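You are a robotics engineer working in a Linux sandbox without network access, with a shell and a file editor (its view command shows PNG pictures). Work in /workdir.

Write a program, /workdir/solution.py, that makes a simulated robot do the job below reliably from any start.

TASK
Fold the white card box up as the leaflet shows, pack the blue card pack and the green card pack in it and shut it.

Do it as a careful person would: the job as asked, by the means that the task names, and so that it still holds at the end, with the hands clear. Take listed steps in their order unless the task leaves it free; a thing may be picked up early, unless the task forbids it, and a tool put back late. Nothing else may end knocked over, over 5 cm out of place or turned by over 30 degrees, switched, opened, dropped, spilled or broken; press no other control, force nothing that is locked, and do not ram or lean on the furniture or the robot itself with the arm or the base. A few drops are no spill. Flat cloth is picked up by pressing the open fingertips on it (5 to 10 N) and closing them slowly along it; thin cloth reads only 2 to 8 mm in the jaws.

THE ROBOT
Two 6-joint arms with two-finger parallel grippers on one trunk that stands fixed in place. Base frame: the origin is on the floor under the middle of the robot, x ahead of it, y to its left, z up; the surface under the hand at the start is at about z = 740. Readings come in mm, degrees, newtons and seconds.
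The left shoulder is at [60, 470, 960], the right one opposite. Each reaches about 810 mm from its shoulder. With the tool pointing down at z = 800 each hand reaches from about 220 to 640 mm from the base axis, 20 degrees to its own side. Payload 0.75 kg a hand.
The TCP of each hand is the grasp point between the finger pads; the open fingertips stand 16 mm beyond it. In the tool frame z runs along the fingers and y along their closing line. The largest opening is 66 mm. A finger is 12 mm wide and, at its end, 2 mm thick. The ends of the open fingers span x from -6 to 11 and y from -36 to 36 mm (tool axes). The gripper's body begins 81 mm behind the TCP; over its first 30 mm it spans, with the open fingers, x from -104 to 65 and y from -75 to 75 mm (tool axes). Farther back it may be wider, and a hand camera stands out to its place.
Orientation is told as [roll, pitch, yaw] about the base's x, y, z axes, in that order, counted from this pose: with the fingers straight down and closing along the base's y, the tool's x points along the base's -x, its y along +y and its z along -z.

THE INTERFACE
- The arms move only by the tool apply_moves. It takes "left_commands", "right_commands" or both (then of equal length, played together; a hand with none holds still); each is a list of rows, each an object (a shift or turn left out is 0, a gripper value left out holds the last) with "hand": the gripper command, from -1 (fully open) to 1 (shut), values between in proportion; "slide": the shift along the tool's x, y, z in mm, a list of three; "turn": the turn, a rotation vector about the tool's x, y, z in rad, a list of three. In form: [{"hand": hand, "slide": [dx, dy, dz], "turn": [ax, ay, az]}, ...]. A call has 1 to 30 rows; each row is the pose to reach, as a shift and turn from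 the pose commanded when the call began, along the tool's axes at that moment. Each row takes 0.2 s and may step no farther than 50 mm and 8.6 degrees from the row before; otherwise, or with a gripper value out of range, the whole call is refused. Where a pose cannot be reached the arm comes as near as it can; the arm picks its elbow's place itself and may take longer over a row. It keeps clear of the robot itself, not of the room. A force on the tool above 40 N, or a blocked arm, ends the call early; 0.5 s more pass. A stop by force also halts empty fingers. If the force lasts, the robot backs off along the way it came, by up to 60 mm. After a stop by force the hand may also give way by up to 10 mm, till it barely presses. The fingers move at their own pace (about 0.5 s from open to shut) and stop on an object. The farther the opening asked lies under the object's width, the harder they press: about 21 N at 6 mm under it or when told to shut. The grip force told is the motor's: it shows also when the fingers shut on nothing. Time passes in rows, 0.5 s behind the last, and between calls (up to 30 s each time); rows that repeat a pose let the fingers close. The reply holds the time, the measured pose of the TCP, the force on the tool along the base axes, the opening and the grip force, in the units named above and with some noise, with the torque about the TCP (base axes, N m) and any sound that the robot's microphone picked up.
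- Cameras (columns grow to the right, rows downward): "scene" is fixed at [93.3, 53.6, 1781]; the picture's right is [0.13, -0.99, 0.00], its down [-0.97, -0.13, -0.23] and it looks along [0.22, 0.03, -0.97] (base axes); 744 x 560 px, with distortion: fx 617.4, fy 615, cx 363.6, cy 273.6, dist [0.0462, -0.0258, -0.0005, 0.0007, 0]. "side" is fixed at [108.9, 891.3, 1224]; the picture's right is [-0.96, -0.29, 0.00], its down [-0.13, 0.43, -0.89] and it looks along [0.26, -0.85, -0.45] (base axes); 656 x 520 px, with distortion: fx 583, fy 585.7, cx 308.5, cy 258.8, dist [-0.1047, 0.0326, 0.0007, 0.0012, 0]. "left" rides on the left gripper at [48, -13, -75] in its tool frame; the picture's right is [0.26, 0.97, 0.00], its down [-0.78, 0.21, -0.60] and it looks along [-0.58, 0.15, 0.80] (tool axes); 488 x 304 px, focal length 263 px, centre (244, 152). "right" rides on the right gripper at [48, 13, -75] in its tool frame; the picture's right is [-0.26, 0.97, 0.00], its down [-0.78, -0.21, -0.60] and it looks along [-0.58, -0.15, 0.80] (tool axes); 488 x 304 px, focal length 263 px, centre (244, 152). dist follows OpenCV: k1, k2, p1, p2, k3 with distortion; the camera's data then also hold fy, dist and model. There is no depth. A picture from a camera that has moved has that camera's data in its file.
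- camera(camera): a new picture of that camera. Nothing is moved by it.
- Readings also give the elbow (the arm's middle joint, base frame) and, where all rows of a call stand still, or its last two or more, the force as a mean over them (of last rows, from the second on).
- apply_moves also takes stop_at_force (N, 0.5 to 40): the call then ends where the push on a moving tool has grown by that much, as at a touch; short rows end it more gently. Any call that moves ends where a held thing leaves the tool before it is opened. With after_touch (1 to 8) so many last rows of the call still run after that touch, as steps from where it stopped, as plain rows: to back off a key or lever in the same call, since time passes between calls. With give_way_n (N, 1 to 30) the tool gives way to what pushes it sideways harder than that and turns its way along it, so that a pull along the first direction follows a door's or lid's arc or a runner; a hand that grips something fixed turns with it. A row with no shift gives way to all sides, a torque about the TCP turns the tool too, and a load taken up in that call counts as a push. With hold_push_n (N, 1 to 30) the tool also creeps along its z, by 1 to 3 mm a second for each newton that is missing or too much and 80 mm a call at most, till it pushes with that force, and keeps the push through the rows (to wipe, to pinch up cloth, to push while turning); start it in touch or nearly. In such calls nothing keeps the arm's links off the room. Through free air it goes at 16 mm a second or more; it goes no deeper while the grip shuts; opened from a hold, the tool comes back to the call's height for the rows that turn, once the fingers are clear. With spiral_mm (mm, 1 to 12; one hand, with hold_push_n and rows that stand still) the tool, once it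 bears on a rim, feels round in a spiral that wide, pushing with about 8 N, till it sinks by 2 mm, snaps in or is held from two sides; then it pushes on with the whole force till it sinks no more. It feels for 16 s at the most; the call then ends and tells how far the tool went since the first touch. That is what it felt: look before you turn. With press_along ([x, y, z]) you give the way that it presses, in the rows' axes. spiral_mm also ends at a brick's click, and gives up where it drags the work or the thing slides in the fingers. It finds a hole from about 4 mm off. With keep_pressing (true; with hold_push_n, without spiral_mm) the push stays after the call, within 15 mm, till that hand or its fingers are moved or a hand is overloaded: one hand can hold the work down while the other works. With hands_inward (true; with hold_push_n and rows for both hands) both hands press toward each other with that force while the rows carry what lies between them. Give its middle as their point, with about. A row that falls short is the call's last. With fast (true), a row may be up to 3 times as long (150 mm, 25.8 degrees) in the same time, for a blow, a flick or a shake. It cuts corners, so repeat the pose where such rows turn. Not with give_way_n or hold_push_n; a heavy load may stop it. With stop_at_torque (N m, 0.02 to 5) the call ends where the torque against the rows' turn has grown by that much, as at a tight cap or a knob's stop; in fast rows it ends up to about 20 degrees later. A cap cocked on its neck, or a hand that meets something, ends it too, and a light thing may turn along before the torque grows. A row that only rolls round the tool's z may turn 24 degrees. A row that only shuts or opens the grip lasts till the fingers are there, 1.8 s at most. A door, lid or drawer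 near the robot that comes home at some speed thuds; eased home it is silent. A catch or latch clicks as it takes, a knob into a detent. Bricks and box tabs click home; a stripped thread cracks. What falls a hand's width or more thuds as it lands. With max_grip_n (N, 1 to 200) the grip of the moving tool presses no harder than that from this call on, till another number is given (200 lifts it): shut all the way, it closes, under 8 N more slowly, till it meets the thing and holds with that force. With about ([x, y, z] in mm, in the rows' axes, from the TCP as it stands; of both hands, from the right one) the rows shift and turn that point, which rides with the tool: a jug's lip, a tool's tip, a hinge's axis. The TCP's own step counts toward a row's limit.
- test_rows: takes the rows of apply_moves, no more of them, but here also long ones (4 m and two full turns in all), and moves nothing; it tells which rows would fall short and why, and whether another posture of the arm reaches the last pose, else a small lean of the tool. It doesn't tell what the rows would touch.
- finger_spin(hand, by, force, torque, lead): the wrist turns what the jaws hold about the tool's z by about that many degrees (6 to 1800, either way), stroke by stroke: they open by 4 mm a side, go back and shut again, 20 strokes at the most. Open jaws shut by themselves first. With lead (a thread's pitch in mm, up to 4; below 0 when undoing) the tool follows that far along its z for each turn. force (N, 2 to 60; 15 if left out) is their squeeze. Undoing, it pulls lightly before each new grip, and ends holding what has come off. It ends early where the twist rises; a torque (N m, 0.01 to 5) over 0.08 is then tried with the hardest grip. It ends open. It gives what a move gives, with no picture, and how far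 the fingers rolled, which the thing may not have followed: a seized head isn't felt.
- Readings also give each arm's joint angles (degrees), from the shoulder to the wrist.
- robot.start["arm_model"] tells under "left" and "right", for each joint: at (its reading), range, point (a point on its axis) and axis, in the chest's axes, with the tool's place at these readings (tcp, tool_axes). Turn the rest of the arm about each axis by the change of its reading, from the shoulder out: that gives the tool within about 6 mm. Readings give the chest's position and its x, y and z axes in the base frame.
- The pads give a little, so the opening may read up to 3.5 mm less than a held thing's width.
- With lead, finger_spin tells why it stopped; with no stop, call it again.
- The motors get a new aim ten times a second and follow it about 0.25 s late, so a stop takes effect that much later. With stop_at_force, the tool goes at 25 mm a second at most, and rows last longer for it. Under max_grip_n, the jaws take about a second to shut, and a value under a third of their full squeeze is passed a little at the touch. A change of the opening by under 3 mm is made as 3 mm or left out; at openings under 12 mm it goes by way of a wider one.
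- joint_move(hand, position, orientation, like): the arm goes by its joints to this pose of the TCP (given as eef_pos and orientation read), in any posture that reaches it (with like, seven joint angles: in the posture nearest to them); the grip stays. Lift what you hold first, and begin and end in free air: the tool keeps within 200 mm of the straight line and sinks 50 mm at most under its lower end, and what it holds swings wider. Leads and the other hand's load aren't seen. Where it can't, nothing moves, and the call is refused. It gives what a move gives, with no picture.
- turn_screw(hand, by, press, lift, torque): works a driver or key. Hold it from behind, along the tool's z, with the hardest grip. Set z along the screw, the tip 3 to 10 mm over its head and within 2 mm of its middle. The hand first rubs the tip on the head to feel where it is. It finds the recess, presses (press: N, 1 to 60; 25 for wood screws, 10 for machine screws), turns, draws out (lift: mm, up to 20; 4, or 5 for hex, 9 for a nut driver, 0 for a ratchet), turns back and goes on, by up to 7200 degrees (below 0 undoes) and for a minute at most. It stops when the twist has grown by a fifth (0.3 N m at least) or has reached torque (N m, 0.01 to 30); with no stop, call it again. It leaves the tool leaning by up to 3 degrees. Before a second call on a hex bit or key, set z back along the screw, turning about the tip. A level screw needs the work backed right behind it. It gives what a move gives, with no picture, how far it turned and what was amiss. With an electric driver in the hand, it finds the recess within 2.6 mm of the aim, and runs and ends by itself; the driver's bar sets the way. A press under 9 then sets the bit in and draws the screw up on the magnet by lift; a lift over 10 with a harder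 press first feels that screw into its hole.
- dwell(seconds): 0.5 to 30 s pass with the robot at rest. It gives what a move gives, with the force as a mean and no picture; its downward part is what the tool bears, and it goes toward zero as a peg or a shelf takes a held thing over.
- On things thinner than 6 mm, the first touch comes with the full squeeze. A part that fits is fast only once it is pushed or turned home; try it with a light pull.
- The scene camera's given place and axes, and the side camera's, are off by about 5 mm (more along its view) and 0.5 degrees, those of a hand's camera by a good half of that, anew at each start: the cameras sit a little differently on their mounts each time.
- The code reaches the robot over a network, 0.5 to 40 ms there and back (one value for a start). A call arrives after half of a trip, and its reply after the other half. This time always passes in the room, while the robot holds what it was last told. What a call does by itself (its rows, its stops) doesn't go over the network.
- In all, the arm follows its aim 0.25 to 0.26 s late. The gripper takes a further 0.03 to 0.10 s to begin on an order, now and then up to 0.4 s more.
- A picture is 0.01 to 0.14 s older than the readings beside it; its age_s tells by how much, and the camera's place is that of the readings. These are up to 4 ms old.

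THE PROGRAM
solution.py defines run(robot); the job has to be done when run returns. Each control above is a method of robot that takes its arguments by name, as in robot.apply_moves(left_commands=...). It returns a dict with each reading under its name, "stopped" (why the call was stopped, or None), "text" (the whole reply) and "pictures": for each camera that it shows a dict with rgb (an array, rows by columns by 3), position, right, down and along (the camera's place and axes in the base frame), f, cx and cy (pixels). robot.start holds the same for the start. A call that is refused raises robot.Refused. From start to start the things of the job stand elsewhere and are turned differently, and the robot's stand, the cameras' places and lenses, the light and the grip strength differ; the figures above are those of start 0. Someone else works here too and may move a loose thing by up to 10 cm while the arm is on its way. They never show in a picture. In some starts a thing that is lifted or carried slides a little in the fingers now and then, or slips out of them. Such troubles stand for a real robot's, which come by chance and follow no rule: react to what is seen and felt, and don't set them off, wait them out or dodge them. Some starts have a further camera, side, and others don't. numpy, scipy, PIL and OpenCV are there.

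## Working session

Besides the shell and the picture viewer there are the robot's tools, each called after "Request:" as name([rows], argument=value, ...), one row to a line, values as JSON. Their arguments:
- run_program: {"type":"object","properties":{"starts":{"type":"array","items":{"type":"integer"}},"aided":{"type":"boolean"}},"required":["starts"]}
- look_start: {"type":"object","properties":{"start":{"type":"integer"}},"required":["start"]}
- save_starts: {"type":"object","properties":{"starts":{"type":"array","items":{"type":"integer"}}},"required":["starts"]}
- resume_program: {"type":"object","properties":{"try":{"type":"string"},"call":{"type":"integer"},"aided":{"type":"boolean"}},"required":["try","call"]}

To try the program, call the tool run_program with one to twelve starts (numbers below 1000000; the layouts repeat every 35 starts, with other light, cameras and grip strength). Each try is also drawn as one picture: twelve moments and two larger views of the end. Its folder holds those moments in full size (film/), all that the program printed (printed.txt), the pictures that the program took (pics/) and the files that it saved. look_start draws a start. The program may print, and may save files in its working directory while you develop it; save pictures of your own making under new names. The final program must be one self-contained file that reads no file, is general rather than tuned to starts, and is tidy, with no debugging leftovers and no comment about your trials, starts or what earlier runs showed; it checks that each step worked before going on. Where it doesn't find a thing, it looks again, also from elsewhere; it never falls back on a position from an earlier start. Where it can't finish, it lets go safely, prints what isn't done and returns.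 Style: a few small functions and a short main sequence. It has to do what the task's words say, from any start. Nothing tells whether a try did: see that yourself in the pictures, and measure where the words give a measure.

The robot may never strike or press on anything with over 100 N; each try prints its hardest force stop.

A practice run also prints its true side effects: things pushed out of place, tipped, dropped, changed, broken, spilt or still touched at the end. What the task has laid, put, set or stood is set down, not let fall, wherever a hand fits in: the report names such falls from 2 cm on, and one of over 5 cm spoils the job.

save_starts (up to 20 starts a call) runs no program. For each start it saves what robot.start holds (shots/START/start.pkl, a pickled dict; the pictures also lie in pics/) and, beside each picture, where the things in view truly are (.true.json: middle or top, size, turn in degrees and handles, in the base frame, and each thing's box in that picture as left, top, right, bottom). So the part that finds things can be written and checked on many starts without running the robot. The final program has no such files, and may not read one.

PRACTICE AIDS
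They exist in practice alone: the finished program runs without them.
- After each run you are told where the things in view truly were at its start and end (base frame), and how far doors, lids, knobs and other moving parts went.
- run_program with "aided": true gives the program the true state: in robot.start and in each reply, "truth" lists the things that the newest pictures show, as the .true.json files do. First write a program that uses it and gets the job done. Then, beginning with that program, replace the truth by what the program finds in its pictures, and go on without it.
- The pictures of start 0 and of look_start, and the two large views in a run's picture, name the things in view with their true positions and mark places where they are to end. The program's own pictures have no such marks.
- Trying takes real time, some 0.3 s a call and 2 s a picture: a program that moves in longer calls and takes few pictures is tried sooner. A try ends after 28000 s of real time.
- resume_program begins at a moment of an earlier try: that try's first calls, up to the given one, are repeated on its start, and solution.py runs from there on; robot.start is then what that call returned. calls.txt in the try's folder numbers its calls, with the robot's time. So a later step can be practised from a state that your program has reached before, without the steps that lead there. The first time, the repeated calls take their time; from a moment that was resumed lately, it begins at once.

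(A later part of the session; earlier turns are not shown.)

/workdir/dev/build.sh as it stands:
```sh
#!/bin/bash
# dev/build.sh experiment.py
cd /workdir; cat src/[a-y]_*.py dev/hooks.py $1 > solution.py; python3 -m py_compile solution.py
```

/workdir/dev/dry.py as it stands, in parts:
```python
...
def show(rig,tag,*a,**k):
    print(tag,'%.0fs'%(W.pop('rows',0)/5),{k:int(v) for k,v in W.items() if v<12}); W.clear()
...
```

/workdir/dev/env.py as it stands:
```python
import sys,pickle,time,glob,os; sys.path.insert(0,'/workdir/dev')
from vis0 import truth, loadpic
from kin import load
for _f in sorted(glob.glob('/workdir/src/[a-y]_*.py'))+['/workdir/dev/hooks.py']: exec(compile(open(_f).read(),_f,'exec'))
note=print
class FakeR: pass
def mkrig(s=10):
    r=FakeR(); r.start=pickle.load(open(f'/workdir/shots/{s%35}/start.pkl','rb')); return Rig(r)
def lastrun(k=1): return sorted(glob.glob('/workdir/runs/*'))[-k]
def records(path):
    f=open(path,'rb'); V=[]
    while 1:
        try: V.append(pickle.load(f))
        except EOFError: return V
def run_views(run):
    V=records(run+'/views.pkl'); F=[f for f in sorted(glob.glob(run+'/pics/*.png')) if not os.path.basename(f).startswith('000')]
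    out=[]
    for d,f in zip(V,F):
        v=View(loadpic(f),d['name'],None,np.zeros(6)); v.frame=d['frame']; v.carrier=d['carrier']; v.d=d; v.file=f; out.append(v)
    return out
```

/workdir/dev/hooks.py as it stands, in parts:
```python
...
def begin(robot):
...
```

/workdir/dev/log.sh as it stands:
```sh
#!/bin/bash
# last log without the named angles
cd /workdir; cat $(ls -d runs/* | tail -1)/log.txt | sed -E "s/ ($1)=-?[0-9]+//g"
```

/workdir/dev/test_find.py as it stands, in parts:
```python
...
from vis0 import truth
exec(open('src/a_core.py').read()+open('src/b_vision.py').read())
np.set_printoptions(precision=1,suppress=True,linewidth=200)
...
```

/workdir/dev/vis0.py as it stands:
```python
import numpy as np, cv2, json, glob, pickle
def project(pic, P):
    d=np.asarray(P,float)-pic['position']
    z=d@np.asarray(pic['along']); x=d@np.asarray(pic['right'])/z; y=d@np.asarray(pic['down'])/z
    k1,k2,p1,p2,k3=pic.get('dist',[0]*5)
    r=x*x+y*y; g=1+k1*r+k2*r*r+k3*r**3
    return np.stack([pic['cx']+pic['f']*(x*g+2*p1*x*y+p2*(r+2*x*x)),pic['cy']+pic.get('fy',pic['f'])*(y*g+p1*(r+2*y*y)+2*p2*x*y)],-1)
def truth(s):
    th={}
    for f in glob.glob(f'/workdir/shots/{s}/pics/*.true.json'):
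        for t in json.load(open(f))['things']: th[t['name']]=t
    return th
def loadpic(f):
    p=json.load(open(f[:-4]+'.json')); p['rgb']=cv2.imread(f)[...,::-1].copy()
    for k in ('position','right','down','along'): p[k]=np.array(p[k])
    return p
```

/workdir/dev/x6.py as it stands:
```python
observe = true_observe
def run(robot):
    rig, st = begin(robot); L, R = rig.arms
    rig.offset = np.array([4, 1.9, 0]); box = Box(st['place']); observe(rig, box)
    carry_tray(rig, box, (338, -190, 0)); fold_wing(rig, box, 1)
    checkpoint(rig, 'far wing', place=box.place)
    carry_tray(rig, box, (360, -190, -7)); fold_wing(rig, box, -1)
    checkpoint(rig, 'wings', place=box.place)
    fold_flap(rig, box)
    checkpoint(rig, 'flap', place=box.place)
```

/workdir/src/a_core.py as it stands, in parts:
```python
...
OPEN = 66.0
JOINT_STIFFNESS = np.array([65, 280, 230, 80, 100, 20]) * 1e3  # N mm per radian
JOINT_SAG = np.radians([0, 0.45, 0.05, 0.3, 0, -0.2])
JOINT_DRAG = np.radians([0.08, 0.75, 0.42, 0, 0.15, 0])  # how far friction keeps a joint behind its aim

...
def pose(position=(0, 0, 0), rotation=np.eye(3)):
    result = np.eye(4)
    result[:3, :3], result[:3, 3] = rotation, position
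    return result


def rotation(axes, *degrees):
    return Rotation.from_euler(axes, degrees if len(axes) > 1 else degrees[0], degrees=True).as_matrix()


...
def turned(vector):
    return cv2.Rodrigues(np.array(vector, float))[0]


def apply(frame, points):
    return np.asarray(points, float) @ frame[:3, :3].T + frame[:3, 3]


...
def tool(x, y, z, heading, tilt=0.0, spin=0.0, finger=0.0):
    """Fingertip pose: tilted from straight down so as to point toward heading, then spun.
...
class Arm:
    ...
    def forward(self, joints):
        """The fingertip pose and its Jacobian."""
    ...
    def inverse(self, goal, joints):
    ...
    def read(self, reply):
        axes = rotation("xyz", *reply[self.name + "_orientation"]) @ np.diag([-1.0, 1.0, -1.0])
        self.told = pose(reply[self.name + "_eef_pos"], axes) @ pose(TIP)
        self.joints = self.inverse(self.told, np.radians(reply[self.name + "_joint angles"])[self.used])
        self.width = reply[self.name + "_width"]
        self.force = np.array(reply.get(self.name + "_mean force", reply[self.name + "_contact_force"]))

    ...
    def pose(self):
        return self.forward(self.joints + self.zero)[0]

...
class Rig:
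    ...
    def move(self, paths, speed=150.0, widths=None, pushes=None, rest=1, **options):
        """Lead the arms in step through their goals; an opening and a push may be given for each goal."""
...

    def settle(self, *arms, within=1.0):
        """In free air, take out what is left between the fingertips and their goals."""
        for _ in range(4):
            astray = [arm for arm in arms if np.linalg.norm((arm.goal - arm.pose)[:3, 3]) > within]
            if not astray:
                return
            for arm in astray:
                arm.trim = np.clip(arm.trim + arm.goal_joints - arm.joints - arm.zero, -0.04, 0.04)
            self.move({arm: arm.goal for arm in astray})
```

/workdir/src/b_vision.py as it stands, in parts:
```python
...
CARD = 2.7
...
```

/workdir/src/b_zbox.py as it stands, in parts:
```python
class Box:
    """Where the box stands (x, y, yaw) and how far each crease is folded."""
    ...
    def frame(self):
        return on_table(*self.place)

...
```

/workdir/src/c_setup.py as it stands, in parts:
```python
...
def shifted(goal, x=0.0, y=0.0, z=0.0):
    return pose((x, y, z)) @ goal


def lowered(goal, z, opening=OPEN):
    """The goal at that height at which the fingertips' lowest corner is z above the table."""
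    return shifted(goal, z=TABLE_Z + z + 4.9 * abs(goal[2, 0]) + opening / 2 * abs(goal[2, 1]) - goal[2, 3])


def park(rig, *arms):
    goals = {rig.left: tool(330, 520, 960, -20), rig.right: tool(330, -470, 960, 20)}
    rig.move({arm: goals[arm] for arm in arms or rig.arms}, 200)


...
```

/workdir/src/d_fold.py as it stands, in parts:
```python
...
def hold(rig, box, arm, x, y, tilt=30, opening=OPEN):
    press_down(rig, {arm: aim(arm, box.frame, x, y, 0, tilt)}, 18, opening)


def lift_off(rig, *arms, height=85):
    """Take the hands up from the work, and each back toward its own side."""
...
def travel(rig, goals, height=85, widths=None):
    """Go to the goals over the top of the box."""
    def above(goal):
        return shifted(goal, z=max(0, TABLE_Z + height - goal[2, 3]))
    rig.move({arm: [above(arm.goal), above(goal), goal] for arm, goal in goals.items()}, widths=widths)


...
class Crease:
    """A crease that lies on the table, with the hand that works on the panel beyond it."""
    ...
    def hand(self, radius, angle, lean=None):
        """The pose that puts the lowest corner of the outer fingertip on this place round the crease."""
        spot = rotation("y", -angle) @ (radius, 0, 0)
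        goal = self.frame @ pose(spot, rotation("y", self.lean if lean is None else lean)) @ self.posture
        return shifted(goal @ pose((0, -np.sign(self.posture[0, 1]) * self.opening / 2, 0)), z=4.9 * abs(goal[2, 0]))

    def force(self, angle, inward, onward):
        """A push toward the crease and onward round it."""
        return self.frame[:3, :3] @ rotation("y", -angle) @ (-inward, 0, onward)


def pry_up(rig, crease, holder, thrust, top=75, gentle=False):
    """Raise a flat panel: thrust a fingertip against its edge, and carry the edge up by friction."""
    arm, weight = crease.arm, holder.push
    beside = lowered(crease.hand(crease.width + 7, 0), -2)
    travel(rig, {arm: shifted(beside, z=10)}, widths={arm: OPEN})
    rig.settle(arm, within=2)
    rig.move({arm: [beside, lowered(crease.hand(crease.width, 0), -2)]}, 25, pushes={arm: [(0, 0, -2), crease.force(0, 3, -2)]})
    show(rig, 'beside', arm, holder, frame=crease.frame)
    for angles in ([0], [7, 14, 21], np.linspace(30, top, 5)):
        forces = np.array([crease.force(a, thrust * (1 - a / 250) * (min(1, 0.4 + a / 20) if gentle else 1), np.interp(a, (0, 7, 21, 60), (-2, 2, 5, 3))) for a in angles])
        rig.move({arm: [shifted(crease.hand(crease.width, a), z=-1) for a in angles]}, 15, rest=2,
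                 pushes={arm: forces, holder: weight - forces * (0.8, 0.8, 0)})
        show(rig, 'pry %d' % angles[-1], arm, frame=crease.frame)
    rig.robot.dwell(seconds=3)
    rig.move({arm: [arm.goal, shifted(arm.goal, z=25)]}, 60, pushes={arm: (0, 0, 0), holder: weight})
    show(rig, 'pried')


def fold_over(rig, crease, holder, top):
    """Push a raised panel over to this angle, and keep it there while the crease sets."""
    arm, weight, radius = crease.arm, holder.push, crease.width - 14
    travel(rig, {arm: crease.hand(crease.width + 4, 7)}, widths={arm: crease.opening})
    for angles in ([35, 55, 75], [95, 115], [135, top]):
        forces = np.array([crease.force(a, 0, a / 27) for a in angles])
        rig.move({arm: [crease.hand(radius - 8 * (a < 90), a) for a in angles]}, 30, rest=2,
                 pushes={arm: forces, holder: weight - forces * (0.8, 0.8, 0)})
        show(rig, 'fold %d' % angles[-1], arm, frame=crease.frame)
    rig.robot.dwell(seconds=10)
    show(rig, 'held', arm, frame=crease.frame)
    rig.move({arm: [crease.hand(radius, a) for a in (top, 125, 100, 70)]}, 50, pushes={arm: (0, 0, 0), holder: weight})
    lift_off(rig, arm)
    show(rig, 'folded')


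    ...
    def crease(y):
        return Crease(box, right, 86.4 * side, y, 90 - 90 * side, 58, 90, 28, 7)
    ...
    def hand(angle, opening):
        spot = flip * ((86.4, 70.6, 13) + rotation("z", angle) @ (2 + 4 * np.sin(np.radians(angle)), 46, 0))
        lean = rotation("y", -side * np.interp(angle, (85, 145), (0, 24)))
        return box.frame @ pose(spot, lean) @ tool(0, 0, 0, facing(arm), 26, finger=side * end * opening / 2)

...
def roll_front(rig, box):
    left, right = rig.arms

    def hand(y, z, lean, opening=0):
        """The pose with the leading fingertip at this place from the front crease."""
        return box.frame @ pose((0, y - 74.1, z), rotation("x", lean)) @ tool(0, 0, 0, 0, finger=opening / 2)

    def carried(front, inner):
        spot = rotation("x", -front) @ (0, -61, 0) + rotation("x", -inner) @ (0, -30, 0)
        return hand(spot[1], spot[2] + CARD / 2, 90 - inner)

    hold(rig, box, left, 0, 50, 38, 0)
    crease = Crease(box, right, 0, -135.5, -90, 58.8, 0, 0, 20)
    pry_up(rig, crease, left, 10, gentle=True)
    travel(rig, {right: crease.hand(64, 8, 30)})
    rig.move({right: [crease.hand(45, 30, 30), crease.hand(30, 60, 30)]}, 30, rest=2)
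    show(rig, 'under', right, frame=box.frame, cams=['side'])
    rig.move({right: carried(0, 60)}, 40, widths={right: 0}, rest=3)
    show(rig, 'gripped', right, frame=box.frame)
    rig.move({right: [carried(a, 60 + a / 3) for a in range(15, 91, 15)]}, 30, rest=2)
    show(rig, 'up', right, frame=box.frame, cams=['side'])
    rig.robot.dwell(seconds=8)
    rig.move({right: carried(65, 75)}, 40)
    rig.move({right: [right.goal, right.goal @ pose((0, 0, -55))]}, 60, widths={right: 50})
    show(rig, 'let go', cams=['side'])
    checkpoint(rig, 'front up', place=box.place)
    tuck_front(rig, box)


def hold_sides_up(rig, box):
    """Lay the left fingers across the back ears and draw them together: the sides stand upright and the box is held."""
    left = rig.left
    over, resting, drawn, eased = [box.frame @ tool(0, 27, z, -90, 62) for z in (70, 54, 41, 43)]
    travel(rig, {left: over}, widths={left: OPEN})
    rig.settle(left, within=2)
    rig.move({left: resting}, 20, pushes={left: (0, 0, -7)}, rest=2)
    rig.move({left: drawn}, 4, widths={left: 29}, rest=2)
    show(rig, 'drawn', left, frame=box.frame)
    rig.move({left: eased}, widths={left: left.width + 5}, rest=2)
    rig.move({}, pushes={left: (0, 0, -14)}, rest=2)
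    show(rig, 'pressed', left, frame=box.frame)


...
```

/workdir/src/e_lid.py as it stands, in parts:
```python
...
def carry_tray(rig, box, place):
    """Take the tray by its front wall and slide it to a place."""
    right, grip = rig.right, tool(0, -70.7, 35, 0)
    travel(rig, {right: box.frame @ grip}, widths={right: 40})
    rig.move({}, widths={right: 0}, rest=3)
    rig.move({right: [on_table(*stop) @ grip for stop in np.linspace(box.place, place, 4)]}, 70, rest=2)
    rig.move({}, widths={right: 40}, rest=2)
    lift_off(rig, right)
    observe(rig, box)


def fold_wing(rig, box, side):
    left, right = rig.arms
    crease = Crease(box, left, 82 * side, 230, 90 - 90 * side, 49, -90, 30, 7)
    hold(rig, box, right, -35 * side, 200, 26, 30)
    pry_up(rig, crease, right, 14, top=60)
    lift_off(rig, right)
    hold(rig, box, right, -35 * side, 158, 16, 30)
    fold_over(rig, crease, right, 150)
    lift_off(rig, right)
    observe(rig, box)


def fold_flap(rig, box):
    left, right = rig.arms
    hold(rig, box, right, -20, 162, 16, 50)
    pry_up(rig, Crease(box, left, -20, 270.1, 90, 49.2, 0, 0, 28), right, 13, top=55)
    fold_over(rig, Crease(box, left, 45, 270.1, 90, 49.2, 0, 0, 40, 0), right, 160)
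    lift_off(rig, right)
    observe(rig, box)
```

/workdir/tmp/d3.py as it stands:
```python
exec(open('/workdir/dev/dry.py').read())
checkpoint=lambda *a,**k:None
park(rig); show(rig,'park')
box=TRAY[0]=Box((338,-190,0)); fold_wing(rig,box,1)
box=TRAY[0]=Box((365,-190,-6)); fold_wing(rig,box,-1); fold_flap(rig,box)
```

```bash
cd /workdir && cat > tmp/t.py <<'E'
exec(open('/workdir/dev/env.py').read())
np.set_printoptions(precision=2)
rig=mkrig(10); rows=[]
for run in sorted(glob.glob('runs/0[12]*')):
    if not os.path.exists(run+'/trace.pkl'): continue
    last={}
    for d in records(run+'/trace.pkl'):
        for a in d['moved']:
            x=d[a]; arm=getattr(rig,a)
            dq=x['goal_joints']-last.get(a,x['goal_joints']); last[a]=x['goal_joints']
            if np.abs(dq).max()>0.03 and not np.any(x['push']) and x['pose'][2,3]>750 and np.abs(x['force']).max()<6 and np.linalg.norm((x['pose']-x['goal'])[:3,3])<12:
                cj=arm.inverse(x['command'],x['joints']); f,J=arm.forward(x['joints'])
                com=apply(f,(-15,0,-130)); g=J[2]+np.cross(J[3:].T,com-f[:3,3])[:,2]
                rows.append((a,np.degrees(x['joints']-cj),np.clip(np.degrees(dq)/2,-1,1),g,np.degrees(x['joints'])))
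for j in (0,3,4,5):
  for lo,hi in ((0,25),(25,45),(45,180)):
    R=[r for r in rows if lo<=abs(r[4][4])<hi]
    y=np.array([r[1][j] for r in R]); 
    X=np.array([[1,1 if r[0]=='left' else -1,r[2][j],r[3][j]/100] for r in R]); k=least_squares(lambda k:y-X@k,np.zeros(4),loss='cauchy',f_scale=.2).x
    print(j,lo,len(R),k,'mad %.2f  was %.2f'%(1.48*np.median(abs(y-X@k)),1.48*np.median(abs(y))))
print(np.corrcoef([r[1][3] for r in rows],[r[1][5] for r in rows]))
E
python3 tmp/t.py
```

```text
0 0 29 [-0.14 -0.12  0.06  0.  ] mad 0.11  was 0.26
0 25 115 [ 0.01 -0.04 -0.07  0.  ] mad 0.14  was 0.17
0 45 92 [-0.03  0.02 -0.11  0.  ] mad 0.18  was 0.23
3 0 29 [-1.04 -1.32 -0.48  3.  ] mad 0.47  was 2.21
3 25 115 [-0.41 -0.65 -0.05  0.81] mad 0.35  was 0.94
3 45 92 [-0.2  -0.6  -0.09 -0.34] mad 0.28  was 0.70
4 0 29 [ 0.09 -0.08 -0.03 -1.31] mad 0.20  was 0.40
4 25 115 [-0.04 -0.06 -0.21 -0.49] mad 0.24  was 0.33
4 45 92 [ 0.    0.09 -0.14 -0.6 ] mad 0.34  was 0.35
5 0 29 [ 0.52  0.83 -0.09  3.92] mad 0.59  was 1.48
5 25 115 [0.1  0.3  0.08 4.67] mad 0.43  was 0.57
5 45 92 [ 0.14  0.34 -0.07 -1.65] mad 0.35  was 0.43
[[ 1.   -0.91]
 [-0.91  1.  ]]
```

```bash
cd /workdir && cat > tmp/t.py <<'E'
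exec(open('/workdir/dev/env.py').read())
np.set_printoptions(precision=2)
rig=mkrig(10); rows=[]
for k in ('left','right'): print(rig.robot.start[k+'_eef_pos'],rig.robot.start[k+'_orientation'])
for s in (1,2,3): r=mkrig(s).robot.start; print([r[k+'_orientation'] for k in ('left','right')])
for run in sorted(glob.glob('runs/0[12]*')):
    if not os.path.exists(run+'/trace.pkl') or run<'runs/018': continue
    last={}
    for d in records(run+'/trace.pkl'):
        for a in d['moved']:
            x=d[a]; dq=x['goal_joints']-last.get(a,x['goal_joints']); last[a]=x['goal_joints']
            if np.abs(dq).max()>0.03 and not np.any(x['push']) and x['pose'][2,3]>750 and np.abs(x['force']).max()<4 and np.linalg.norm((x['pose']-x['goal'])[:3,3])<12: rows.append((getattr(rig,a),x))
def grav(arm,x):
    f,J=arm.forward(x['joints']); com=apply(f,(-15,0,-130)); return (J[2]+np.cross(J[3:].T,com-f[:3,3])[:,2])/100
G=[grav(*r) for r in rows]
def res(p,useg):
    o=[]
    for (arm,x),g in zip(rows,G):
        q=p[:6] if arm.name=='left' else p[6:12]; c=arm.told[:3,3]
        T=pose(c+q[:3],turned(np.radians(q[3:])))@pose(-c)
        o.append(np.degrees(x['joints']-arm.inverse(T@x['command'],x['joints']))+p[12:18]*x['drag']/np.maximum(JOINT_DRAG,1e-9)-useg*p[18:24]*g)
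    return np.r_[np.ravel(o),p*0.02]
for useg in (0,1):
    p=least_squares(res,np.zeros(24)+.1,args=(useg,),diff_step=0.2,x_scale=1,loss='soft_l1',f_scale=.2,jac=lambda p,u:np.array([(res(p+0.1*e,u)-res(p-0.1*e,u))/0.2 for e in np.eye(24)]).T,max_nfev=6).x
    print(len(rows),p.reshape(4,6),res(p,useg)[:-24].reshape(-1,6).std(0))
E
python3 tmp/t.py
```

```text
[476.2, 358.0, 982.6] [0.3, 0.9, -0.1]
[286.0, -37.6, 1059.8] [-1.0, 0.4, 0.2]
[[0.3, 0.8, -0.1], [-0.7, 0.7, 0.3]]
[[0.2, 0.7, 0.0], [-0.8, 0.5, 0.3]]
[[0.6, 0.7, -0.2], [-0.8, 0.4, 0.3]]
56 [[ 0.49 -0.37  0.86  0.7  -0.1  -0.03]
 [-0.11 -0.04  0.36  0.31  0.21 -0.03]
 [ 0.05  0.67  0.39  0.    0.22  0.  ]
 [ 0.    0.    0.    0.    0.    0.  ]] [0.17 0.19 0.23 0.39 0.22 0.4 ]
56 [[ 1.04 -0.87  2.37  0.35 -0.33  0.04]
 [ 0.11  0.2   2.72  0.58 -0.07  0.  ]
 [ 0.04  0.69  0.41  0.1   0.23  0.1 ]
 [ 0.1  -0.05 -0.13 -0.45  0.02  0.  ]] [0.17 0.19 0.22 0.35 0.22 0.39]
```

```bash
cd /workdir && python3 - <<'E'
p='src/a_core.py'; s=open(p).read()
s=s.replace("[0, 0.45, 0.05, 0.3, 0, -0.2]","[0, 0.3, 0.05, 0, 0, 0]").replace("[0.08, 0.75, 0.42, 0, 0.15, 0]","[0.07, 0.7, 0.4, 0.1, 0.2, 0.1]")
s=s.replace('''                arm.trim = np.clip(arm.trim + arm.goal_joints - arm.joints - arm.zero, -0.04, 0.04)
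''','''                error = arm.goal_joints - arm.joints - arm.zero
                slack = np.clip(arm.drag + 4 * error, -JOINT_DRAG, JOINT_DRAG) - arm.drag
                arm.drag, arm.trim = arm.drag + slack, np.clip(arm.trim + 0.8 * (error - slack / 4), -0.03, 0.03)
''').replace("within=1.0):","within=2.0):")
open(p,'w').write(s)
p='src/d_fold.py'; s=open(p).read()
s=s.replace('''    rig.move({arm: [above(arm.goal), above(goal), goal]''','''    for arm in goals:
        arm.trim = np.zeros(6)
    rig.move({arm: [above(arm.goal), above(goal), goal]''')
a=s.index('def pry_up'); b=s.index('def fold_over')
s=s[:a]+'''def pry_up(rig, crease, holder, thrust=14, top=52):
    """Raise a flat panel: thrust a fingertip against its edge, and carry the edge up by friction."""
    arm, weight = crease.arm, holder.push
    beside, against = [lowered(crease.hand(crease.width + gap, 0), -2) for gap in (7, 0)]
    travel(rig, {arm: shifted(beside, z=14)}, widths={arm: OPEN})
    rig.settle(arm, within=3)
    rig.move({arm: [beside, against]}, 25, pushes={arm: [(0, 0, -4), crease.force(0, 6, -4)]})
    show(rig, 'beside', arm, holder, frame=crease.frame)
    for angles in ([0], [7, 14, 21], np.linspace(30, top, 3), []):
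        if np.linalg.norm((arm.pose - arm.goal)[:3, 3]) > 11:
            show(rig, 'SLIPPED')
            break
        if not len(angles):
            rig.robot.dwell(seconds=4)
            break
        forces = np.array([crease.force(a, thrust * (1 - a / 250), np.interp(a, (0, 7, 21, 60), (-3, 1.5, 4, 3))) for a in angles])
        rig.move({arm: [shifted(crease.hand(crease.width, a), z=-1.5) for a in angles]}, 15, rest=2,
                 pushes={arm: forces, holder: weight - forces * (0.8, 0.8, 0)})
        show(rig, 'pry %d' % angles[-1], arm, frame=crease.frame)
    rig.move({arm: [arm.goal, shifted(arm.goal, z=25)]}, 60, pushes={arm: (0, 0, 0), holder: weight})
    show(rig, 'pried')


'''+s[b:]
s=s.replace("rig.settle(left, within=2)","rig.settle(left)").replace("pry_up(rig, crease, left, 10, gentle=True)","pry_up(rig, crease, left, 10)")
open(p,'w').write(s)
p='src/e_lid.py'; s=open(p).read()
s=s.replace('''    hold(rig, box, right, -20, 162, 16, 50)
    pry_up(rig, Crease(box, left, -20, 270.1, 90, 49.2, 0, 0, 28), right, 13, top=55)
    fold_over(rig, Crease(box, left, 45, 270.1, 90, 49.2, 0, 0, 40, 0), right, 160)''','''    hold(rig, box, right, 0, 160, 16, 60)
    pry_up(rig, Crease(box, left, -15, 270.1, 90, 49.2, 0, 26, 10), right)
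    fold_over(rig, Crease(box, left, -35, 270.1, 90, 49.2, 0, 20, 40, 0), right, 160)''').replace("pry_up(rig, crease, right, 14, top=60)","pry_up(rig, crease, right)")
open(p,'w').write(s)
E
python3 tmp/d3.py | tail -12; sed -i '/(338, -190/d; /far wing/d' dev/x6.py; dev/build.sh dev/x6.py
```

```text
observe 4s {'Rtray': 8}
beside 11s {'hands': 4, 'Rtray': 8}
pry 0 2s {'hands': 11, 'Rtray': 8}
pry 21 3s {'hands': 3, 'Rtray': 8}
pry 52 3s {'hands': 1, 'Rtray': 8}
pried 2s {'hands': 1, 'Rtray': 8}
fold 75 5s {'Ljump': -21, 'Lwrist': 8, 'hands': 6, 'Rtray': 8}
fold 115 2s {'Rtray': 8}
fold 160 2s {'Rtray': 8}
held 0s {}
folded 4s {'Rtray': 8}
observe 4s {'Rtray': 8}
```

Request:
resume_program(try="027_start10", call=242, aided=true)

```text
start 10: the program ran to its end; ended at 676 s after 52 calls; force stops 0; side effects: none; picture: runs/028_start10/film.png
truly, at the start (base frame, mm): white card box middle [325.0, 65.0, 741.0], turned -7.0 degrees; blue card pack middle [506.0, -212.0, 748.0], turned 19.0 degrees; white card box inside top [325.0, 67.0, 743.0], turned -7.0 degrees; green card pack middle [441.0, 472.0, 748.0], turned 21.0 degrees; white card box right lid wing middle [454.0, 256.0, 741.0], turned to 0.0 degrees (shut 90.0, open 0.0); white card box lid flap middle [362.0, 358.0, 741.0], turned to 0.0 degrees (shut 90.0, open 0.0); white card box lid middle [350.0, 265.0, 741.0], turned to -0.0 degrees (shut 90.0, open 0.0); white card box right back ear middle [452.0, 151.0, 741.0], turned to 0.0 degrees (shut 90.0, open 0.0); white card box front wall middle [312.0, -37.0, 741.0], turned to -0.0 degrees (shut 90.0, open 0.0); white card box wall top middle [308.0, -69.0, 741.0], turned to -0.0 degrees (shut 90.0, open 0.0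); white card box inner wall middle [305.0, -101.0, 741.0], turned to -0.0 degrees (shut 90.0, open 0.0); white card box left front ear middle [198.0, -20.0, 741.0], turned to -0.0 degrees (shut 90.0, open 0.0); white card box back wall middle [338.0, 168.0, 741.0], turned to -0.0 degrees (shut 90.0, open 0.0); white card box left lid wing middle [248.0, 281.0, 741.0], turned to 0.0 degrees (shut 90.0, open 0.0); white card box left side middle [211.0, 80.0, 741.0], turned to -0.0 degrees (shut 90.0, open 0.0); white card box right front ear middle [427.0, -48.0, 741.0], turned to -0.0 degrees (shut 90.0, open 0.0)
truly, at the end (base frame, mm): white card box middle [355.0, -190.0, 742.0], turned -8.0 degrees; blue card pack middle [506.0, -212.0, 748.0], turned 19.0 degrees; white card box inside top [355.0, -188.0, 743.0], turned -8.0 degrees; green card pack middle [441.0, 472.0, 748.0], turned 21.0 degrees; white card box right back ear middle [422.0, -124.0, 771.0], turned to 82.3 degrees (shut 90.0, open 0.0); white card box left back ear middle [308.0, -112.0, 770.0], turned to 88.8 degrees (shut 90.0, open 0.0); white card box right side middle [441.0, -202.0, 771.0], turned to 88.8 degrees (shut 90.0, open 0.0); white card box wall top middle [345.0, -260.0, 800.0], turned to 76.7 degrees (shut 90.0, open 0.0); white card box lid flap middle [390.0, 73.0, 766.0], turned to 100.9 degrees (shut 90.0, open 0.0); white card box inner wall middle [346.0, -257.0, 772.0], turned to 102.4 degrees (shut 90.0, open 0.0); white card box left side middle [270.0, -179.0, 771.0], turned to 91.3 degrees (shut 90.0, open 0.0); white card box back wall middle [368.0, -88.0, 742.0], turned to -0.0 degrees (shut 90.0, open 0.0); white card box front wall middle [345.0, -264.0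, 771.0], turned to 89.7 degrees (shut 90.0, open 0.0); white card box left lid wing middle [302.0, 23.0, 763.0], turned to 95.3 degrees (shut 90.0, open 0.0); white card box lid middle [381.0, 9.0, 741.0], turned to 0.0 degrees (shut 90.0, open 0.0); white card box right lid wing middle [463.0, 2.0, 763.0], turned to 89.1 degrees (shut 90.0, open 0.0)
truly, parts that move: white card box right lid wing turns from 90 (shut) to 0 (open) degrees: 0 at the start, 0 to 149.5 on the way, 89.1 at the end; white card box lid flap turns from 90 (shut) to 0 (open) degrees: 0 at the start, 0 to 168.2 on the way, 100.9 at the end; white card box lid turns from 90 (shut) to 0 (open) degrees: -0 at the start, -0 to 0.1 on the way, 0 at the end; white card box right back ear turns from 90 (shut) to 0 (open) degrees: 0 at the start, 0 to 82.5 on the way, 82.3 at the end; white card box front wall turns from 90 (shut) to 0 (open) degrees: -0 at the start, -0 to 89.8 on the way, 89.7 at the end; white card box wall top turns from 90 (shut) to 0 (open) degrees: -0 at the start, -0 to 79.7 on the way, 76.7 at the end; white card box inner wall turns from 90 (shut) to 0 (open) degrees: -0 at the start, -0 to 102.6 on the way, 102.4 at the end; white card box left front ear turns from 90 (shut) to 0 (open) degrees: -0 at the start, -0 to -0 on the way, -0 at the end
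```

```bash
cd /workdir && dev/log.sh 'SF|SN|eFF|eNF|eFB|eNB|F|rim|in'
```

```text
resumed /workdir/runs/027_start10/cp_548.1_400.1_301.2.pkl 0.10000000000002274
244 observe | box[ 335 -188  742] 1 t0 wF=89
251 observe | box[ 355 -189  742] -7 t0 wF=89
255 beside L[17.7  0.   5. ] e[1.4 0.  1.9] F[-14   8  16] w66 R[-117.    29.7    3.1] e[ 0.  -0.3 -0.4] F[ 3  4 18] w29 | box[ 355 -188  742] -7 t0 wF=89
256 pry 0 L[17.4  0.2  5. ] e[1.2 0.2 0.1] F[-19   4   6] w66 | box[ 355 -188  742] -7 t0 wF=89
257 pry 21 L[15.9 -0.8 16. ] e[ 2.9 -0.8 -6.5] F[-17   4  -3] w66 | box[ 354 -188  742] -7 t0 wF=89 wN=12
258 pry 52 L[-0.2 -1.5 43.7] e[ 2.4 -1.5  0.1] F[-13   6   7] w66 | box[ 354 -188  742] -7 t0 wF=89 wN=50
260 pried | box[ 354 -188  742] -7 t0 wF=89 wN=30
265 fold 75 L[-23.8   1.9  32.8] e[2.  1.9 0.2] F[-5  0 -2] w66 | box[ 354 -188  742] -7 t0 wF=89 wN=77
266 fold 115 L[-48.2  -0.4  37.1] e[-0.7 -0.4 -1.1] F[-6  2  1] w66 | box[ 354 -187  742] -7 t0 wF=89 wN=119
267 fold 150 L[-64.9  -2.   20.2] e[-1.8 -2.  -3.8] F[-4  1  4] w66 | box[ 354 -187  742] -7 t0 wF=89 wN=159
268 held L[-64.9  -2.   20.2] e[-1.8 -2.  -3.8] F[-4  1  4] w66 | box[ 354 -187  742] -7 t0 wF=89 wN=159
270 folded | box[ 354 -187  742] -7 t0 wF=89 wN=95
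273 observe | box[ 353 -187  742] -7 t0 wF=89 wN=95
CHECKPOINT wings call 274 t 620.4
   near 277 {'hands': 6}
278 beside L[19.5 -0.8  6.4] e[ 2.8 -0.8  1.9] F[-2  8 10] w66 R[-110.7  -13.1    2.7] e[-0.6  1.9 -0. ] F[ 0 -2 25] w59 | box[ 353 -187  742] -7 t0 wF=89 wN=95
279 pry 0 L[16.4 -0.3  6.5] e[-0.3 -0.3  0.1] F[ 2 14  1] w66 | box[ 353 -187  742] -7 t0 wF=89 wN=95
   near 280 {'hands': 5}
280 pry 21 L[14.6  0.1 20.2] e[ 1.2  0.1 -3.8] F[ 1 14 -3] w66 | box[ 354 -188  742] -7 t0 wF=89 wN=95 flap=16
   near 281 {'hands': 2}
281 pry 52 L[ 0.5 -0.3 43.4] e[ 2.7 -0.3 -1.7] F[ 0 11  4] w66 | box[ 354 -188  742] -7 t0 wF=89 wN=95 flap=48
   near 283 {'hands': 3}
283 pried | box[ 354 -188  742] -7 t0 wF=89 wN=95 flap=25
285 fold 75 L[ 9.3 -7.8 32.4] e[ 2.3 -7.8  4.8] F[ 1  3 -2] w0 | box[ 355 -190  742] -8 t0 wF=89 wN=95 flap=75
286 fold 115 L[-15.8  -0.   32.8] e[-0.9 -0.  -0.4] F[-1  5  3] w0 | box[ 355 -190  742] -8 t0 wF=89 wN=95 flap=118
287 fold 160 L[-32.8   0.8   9.8] e[ 0.3  0.8 -3.5] F[-1  1  5] w0 | box[ 355 -190  742] -8 t0 wF=89 wN=95 flap=168
288 held L[-32.8   0.8   9.8] e[ 0.3  0.8 -3.5] F[-1  1  5] w0 | box[ 355 -190  742] -8 t0 wF=89 wN=95 flap=168
290 folded | box[ 355 -190  742] -8 t0 wF=89 wN=95 flap=101
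293 observe | box[ 355 -190  742] -8 t0 wF=89 wN=95 flap=101
CHECKPOINT flap call 294 t 675.5
```

```bash
cd /workdir && cat >> src/e_lid.py <<'E'


def on_lid(box, back, lid, radius, tilt, off=5):
    """The left hand's pose with its fingertips on the outside of the lid, for these angles of back wall and lid."""
    spot = rotation("x", back) @ ((0, 58, 0) + rotation("x", lid) @ (0, radius, -off))
    return box.frame @ tool(*(spot + (0, 74.1, CARD / 2)), -90, tilt)


def raise_lid(rig, box):
    left, right = rig.arms
    over, on = [box.frame @ tool(0, -69, z, 90, 50) for z in (80, 65)]
    travel(rig, {right: over, left: box.frame @ tool(0, 285, 9, -90, 30)}, widths={right: 50, left: 30})
    rig.settle(left, right)
    rig.move({right: on}, 25, pushes={right: (0, 0, -14)})
    show(rig, 'rim held', right, left, frame=box.frame)
    for angles in ([0], [10, 20], [30, 40, 50, 60]):
        pushes = [box.frame[:3, :3] @ rotation("x", a) @ (0, -6, 1) for a in angles]
        rig.move({left: [on_lid(box, 0, a, 142, 30, -7) for a in angles]}, 40, pushes={left: pushes}, rest=2)
        show(rig, 'lid pry', left, frame=box.frame)
    rig.robot.dwell(seconds=4)
    rig.move({left: on_lid(box, 0, 60, 175, 30)}, 60, pushes={left: (0, 0, 0)})
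    rig.move({left: [on_lid(box, 0, 35, 170, 40), on_lid(box, 0, 15, 160, 55)]})
    show(rig, 'behind', left, frame=box.frame)
    for way in ([(0, 24, 120, 60), (15, 40, 115, 60)], [(50, 42, 115, 55), (85, 35, 115, 50)], [(90, 45, 115, 45)], [(90, 62, 115, 40)]):
        rig.move({left: [on_lid(box, *stop) for stop in way]}, 50, rest=2)
        show(rig, 'over', left, frame=box.frame)
    show(rig, 'pic', cams=['side', 'right'])
    checkpoint(rig, 'lid over', place=box.place)


def shut_lid(rig, box):
    left, right = rig.arms
    rig.move({right: [right.goal, shifted(right.goal, y=-30, z=12)]}, 50, pushes={right: (0, 0, 0)})
    for lid in (70, 78, 86, 91):
        rig.move({left: on_lid(box, 90, lid, 115, 35)}, 30, rest=2)
        show(rig, 'down', left, frame=box.frame)
    for force in (10, 25):
        rig.move({}, pushes={left: (0, 0, -force)}, rest=4)
        show(rig, 'press', left, frame=box.frame)
    rig.robot.dwell(seconds=8)
    lift_off(rig, left, height=170)
    for _ in range(3):
        show(rig, 'free', cams=['side'])
        rig.robot.dwell(seconds=8)
E
cat > tmp/d4.py <<'E'
exec(open('/workdir/dev/dry.py').read())
checkpoint=lambda *a,**k:None
park(rig); show(rig,'park')
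box=Box((358,0,0)); raise_lid(rig,box); shut_lid(rig,box)
E
python3 tmp/d4.py
cat > dev/x6.py <<'E'
observe = true_observe
def run(robot):
    rig, st = begin(robot); L, R = rig.arms
    rig.offset = np.array([4, 1.9, 0]); box = Box(st['place']); observe(rig, box)
    park(rig, L); carry_tray(rig, box, (358, -10, 0))
    checkpoint(rig, 'home', place=box.place)
    raise_lid(rig, box); shut_lid(rig, box)
    checkpoint(rig, 'shut', place=box.place)
E
sed -i 's/tool(0, -70.7, 35, 0)$/tool(0, -70.7, 35, 0, 15)/' src/e_lid.py; dev/build.sh dev/x6.py
```

```text
park 3s {}
rim held 6s {}
lid pry 1s {}
lid pry 2s {}
lid pry 4s {}
behind 3s {}
over 4s {}
over 5s {}
over 2s {}
over 2s {}
pic 0s {}
down 4s {}
down 2s {}
down 2s {}
down 1s {}
press 2s {}
press 2s {}
free 4s {}
free 0s {}
free 0s {}
```

```bash
cd /workdir && ls && ls src dev tmp runs | head -150 && cat dev/build.sh dev/log.sh
```

```text
__pycache__
dev
pics
runs
shots
solution.py
src
start0
tmp
dev:
build.sh
calfit.py
dry.py
env.py
fingerfit.py
flatfit.py
hooks.py
ident.py
kin.py
lib0.py
log.sh
mont.py
test_find.py
tr.py
vis0.py
x1.py
x2.py
x3.py
x4.py
x5.py
x6.py

runs:
003_start0
004_start10
005_start10
006_start14
006_start32
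006_start33
007_start10
008_start10
009_start10
010_start10
011_start10
012_start10
013_start10
014_start10
015_start10
016_start10
017_start10
018_start10
019_start10
020_start10
021_start10
022_start10
023_start10
024_start10
025_start10
026_start10
027_start10
028_start10

src:
a_core.py
b_vision.py
b_zbox.py
c_setup.py
d_fold.py
e_lid.py

tmp:
avg.npy
d1.py
d2.py
d3.py
d4.py
idall.pkl
lay.py
m.png
m2.png
t.py
#!/bin/bash
# dev/build.sh experiment.py
cd /workdir; cat src/[a-y]_*.py dev/hooks.py $1 > solution.py; python3 -m py_compile solution.py
#!/bin/bash
# last log without the named angles
cd /workdir; cat $(ls -d runs/* | tail -1)/log.txt | sed -E "s/ ($1)=-?[0-9]+//g"
```

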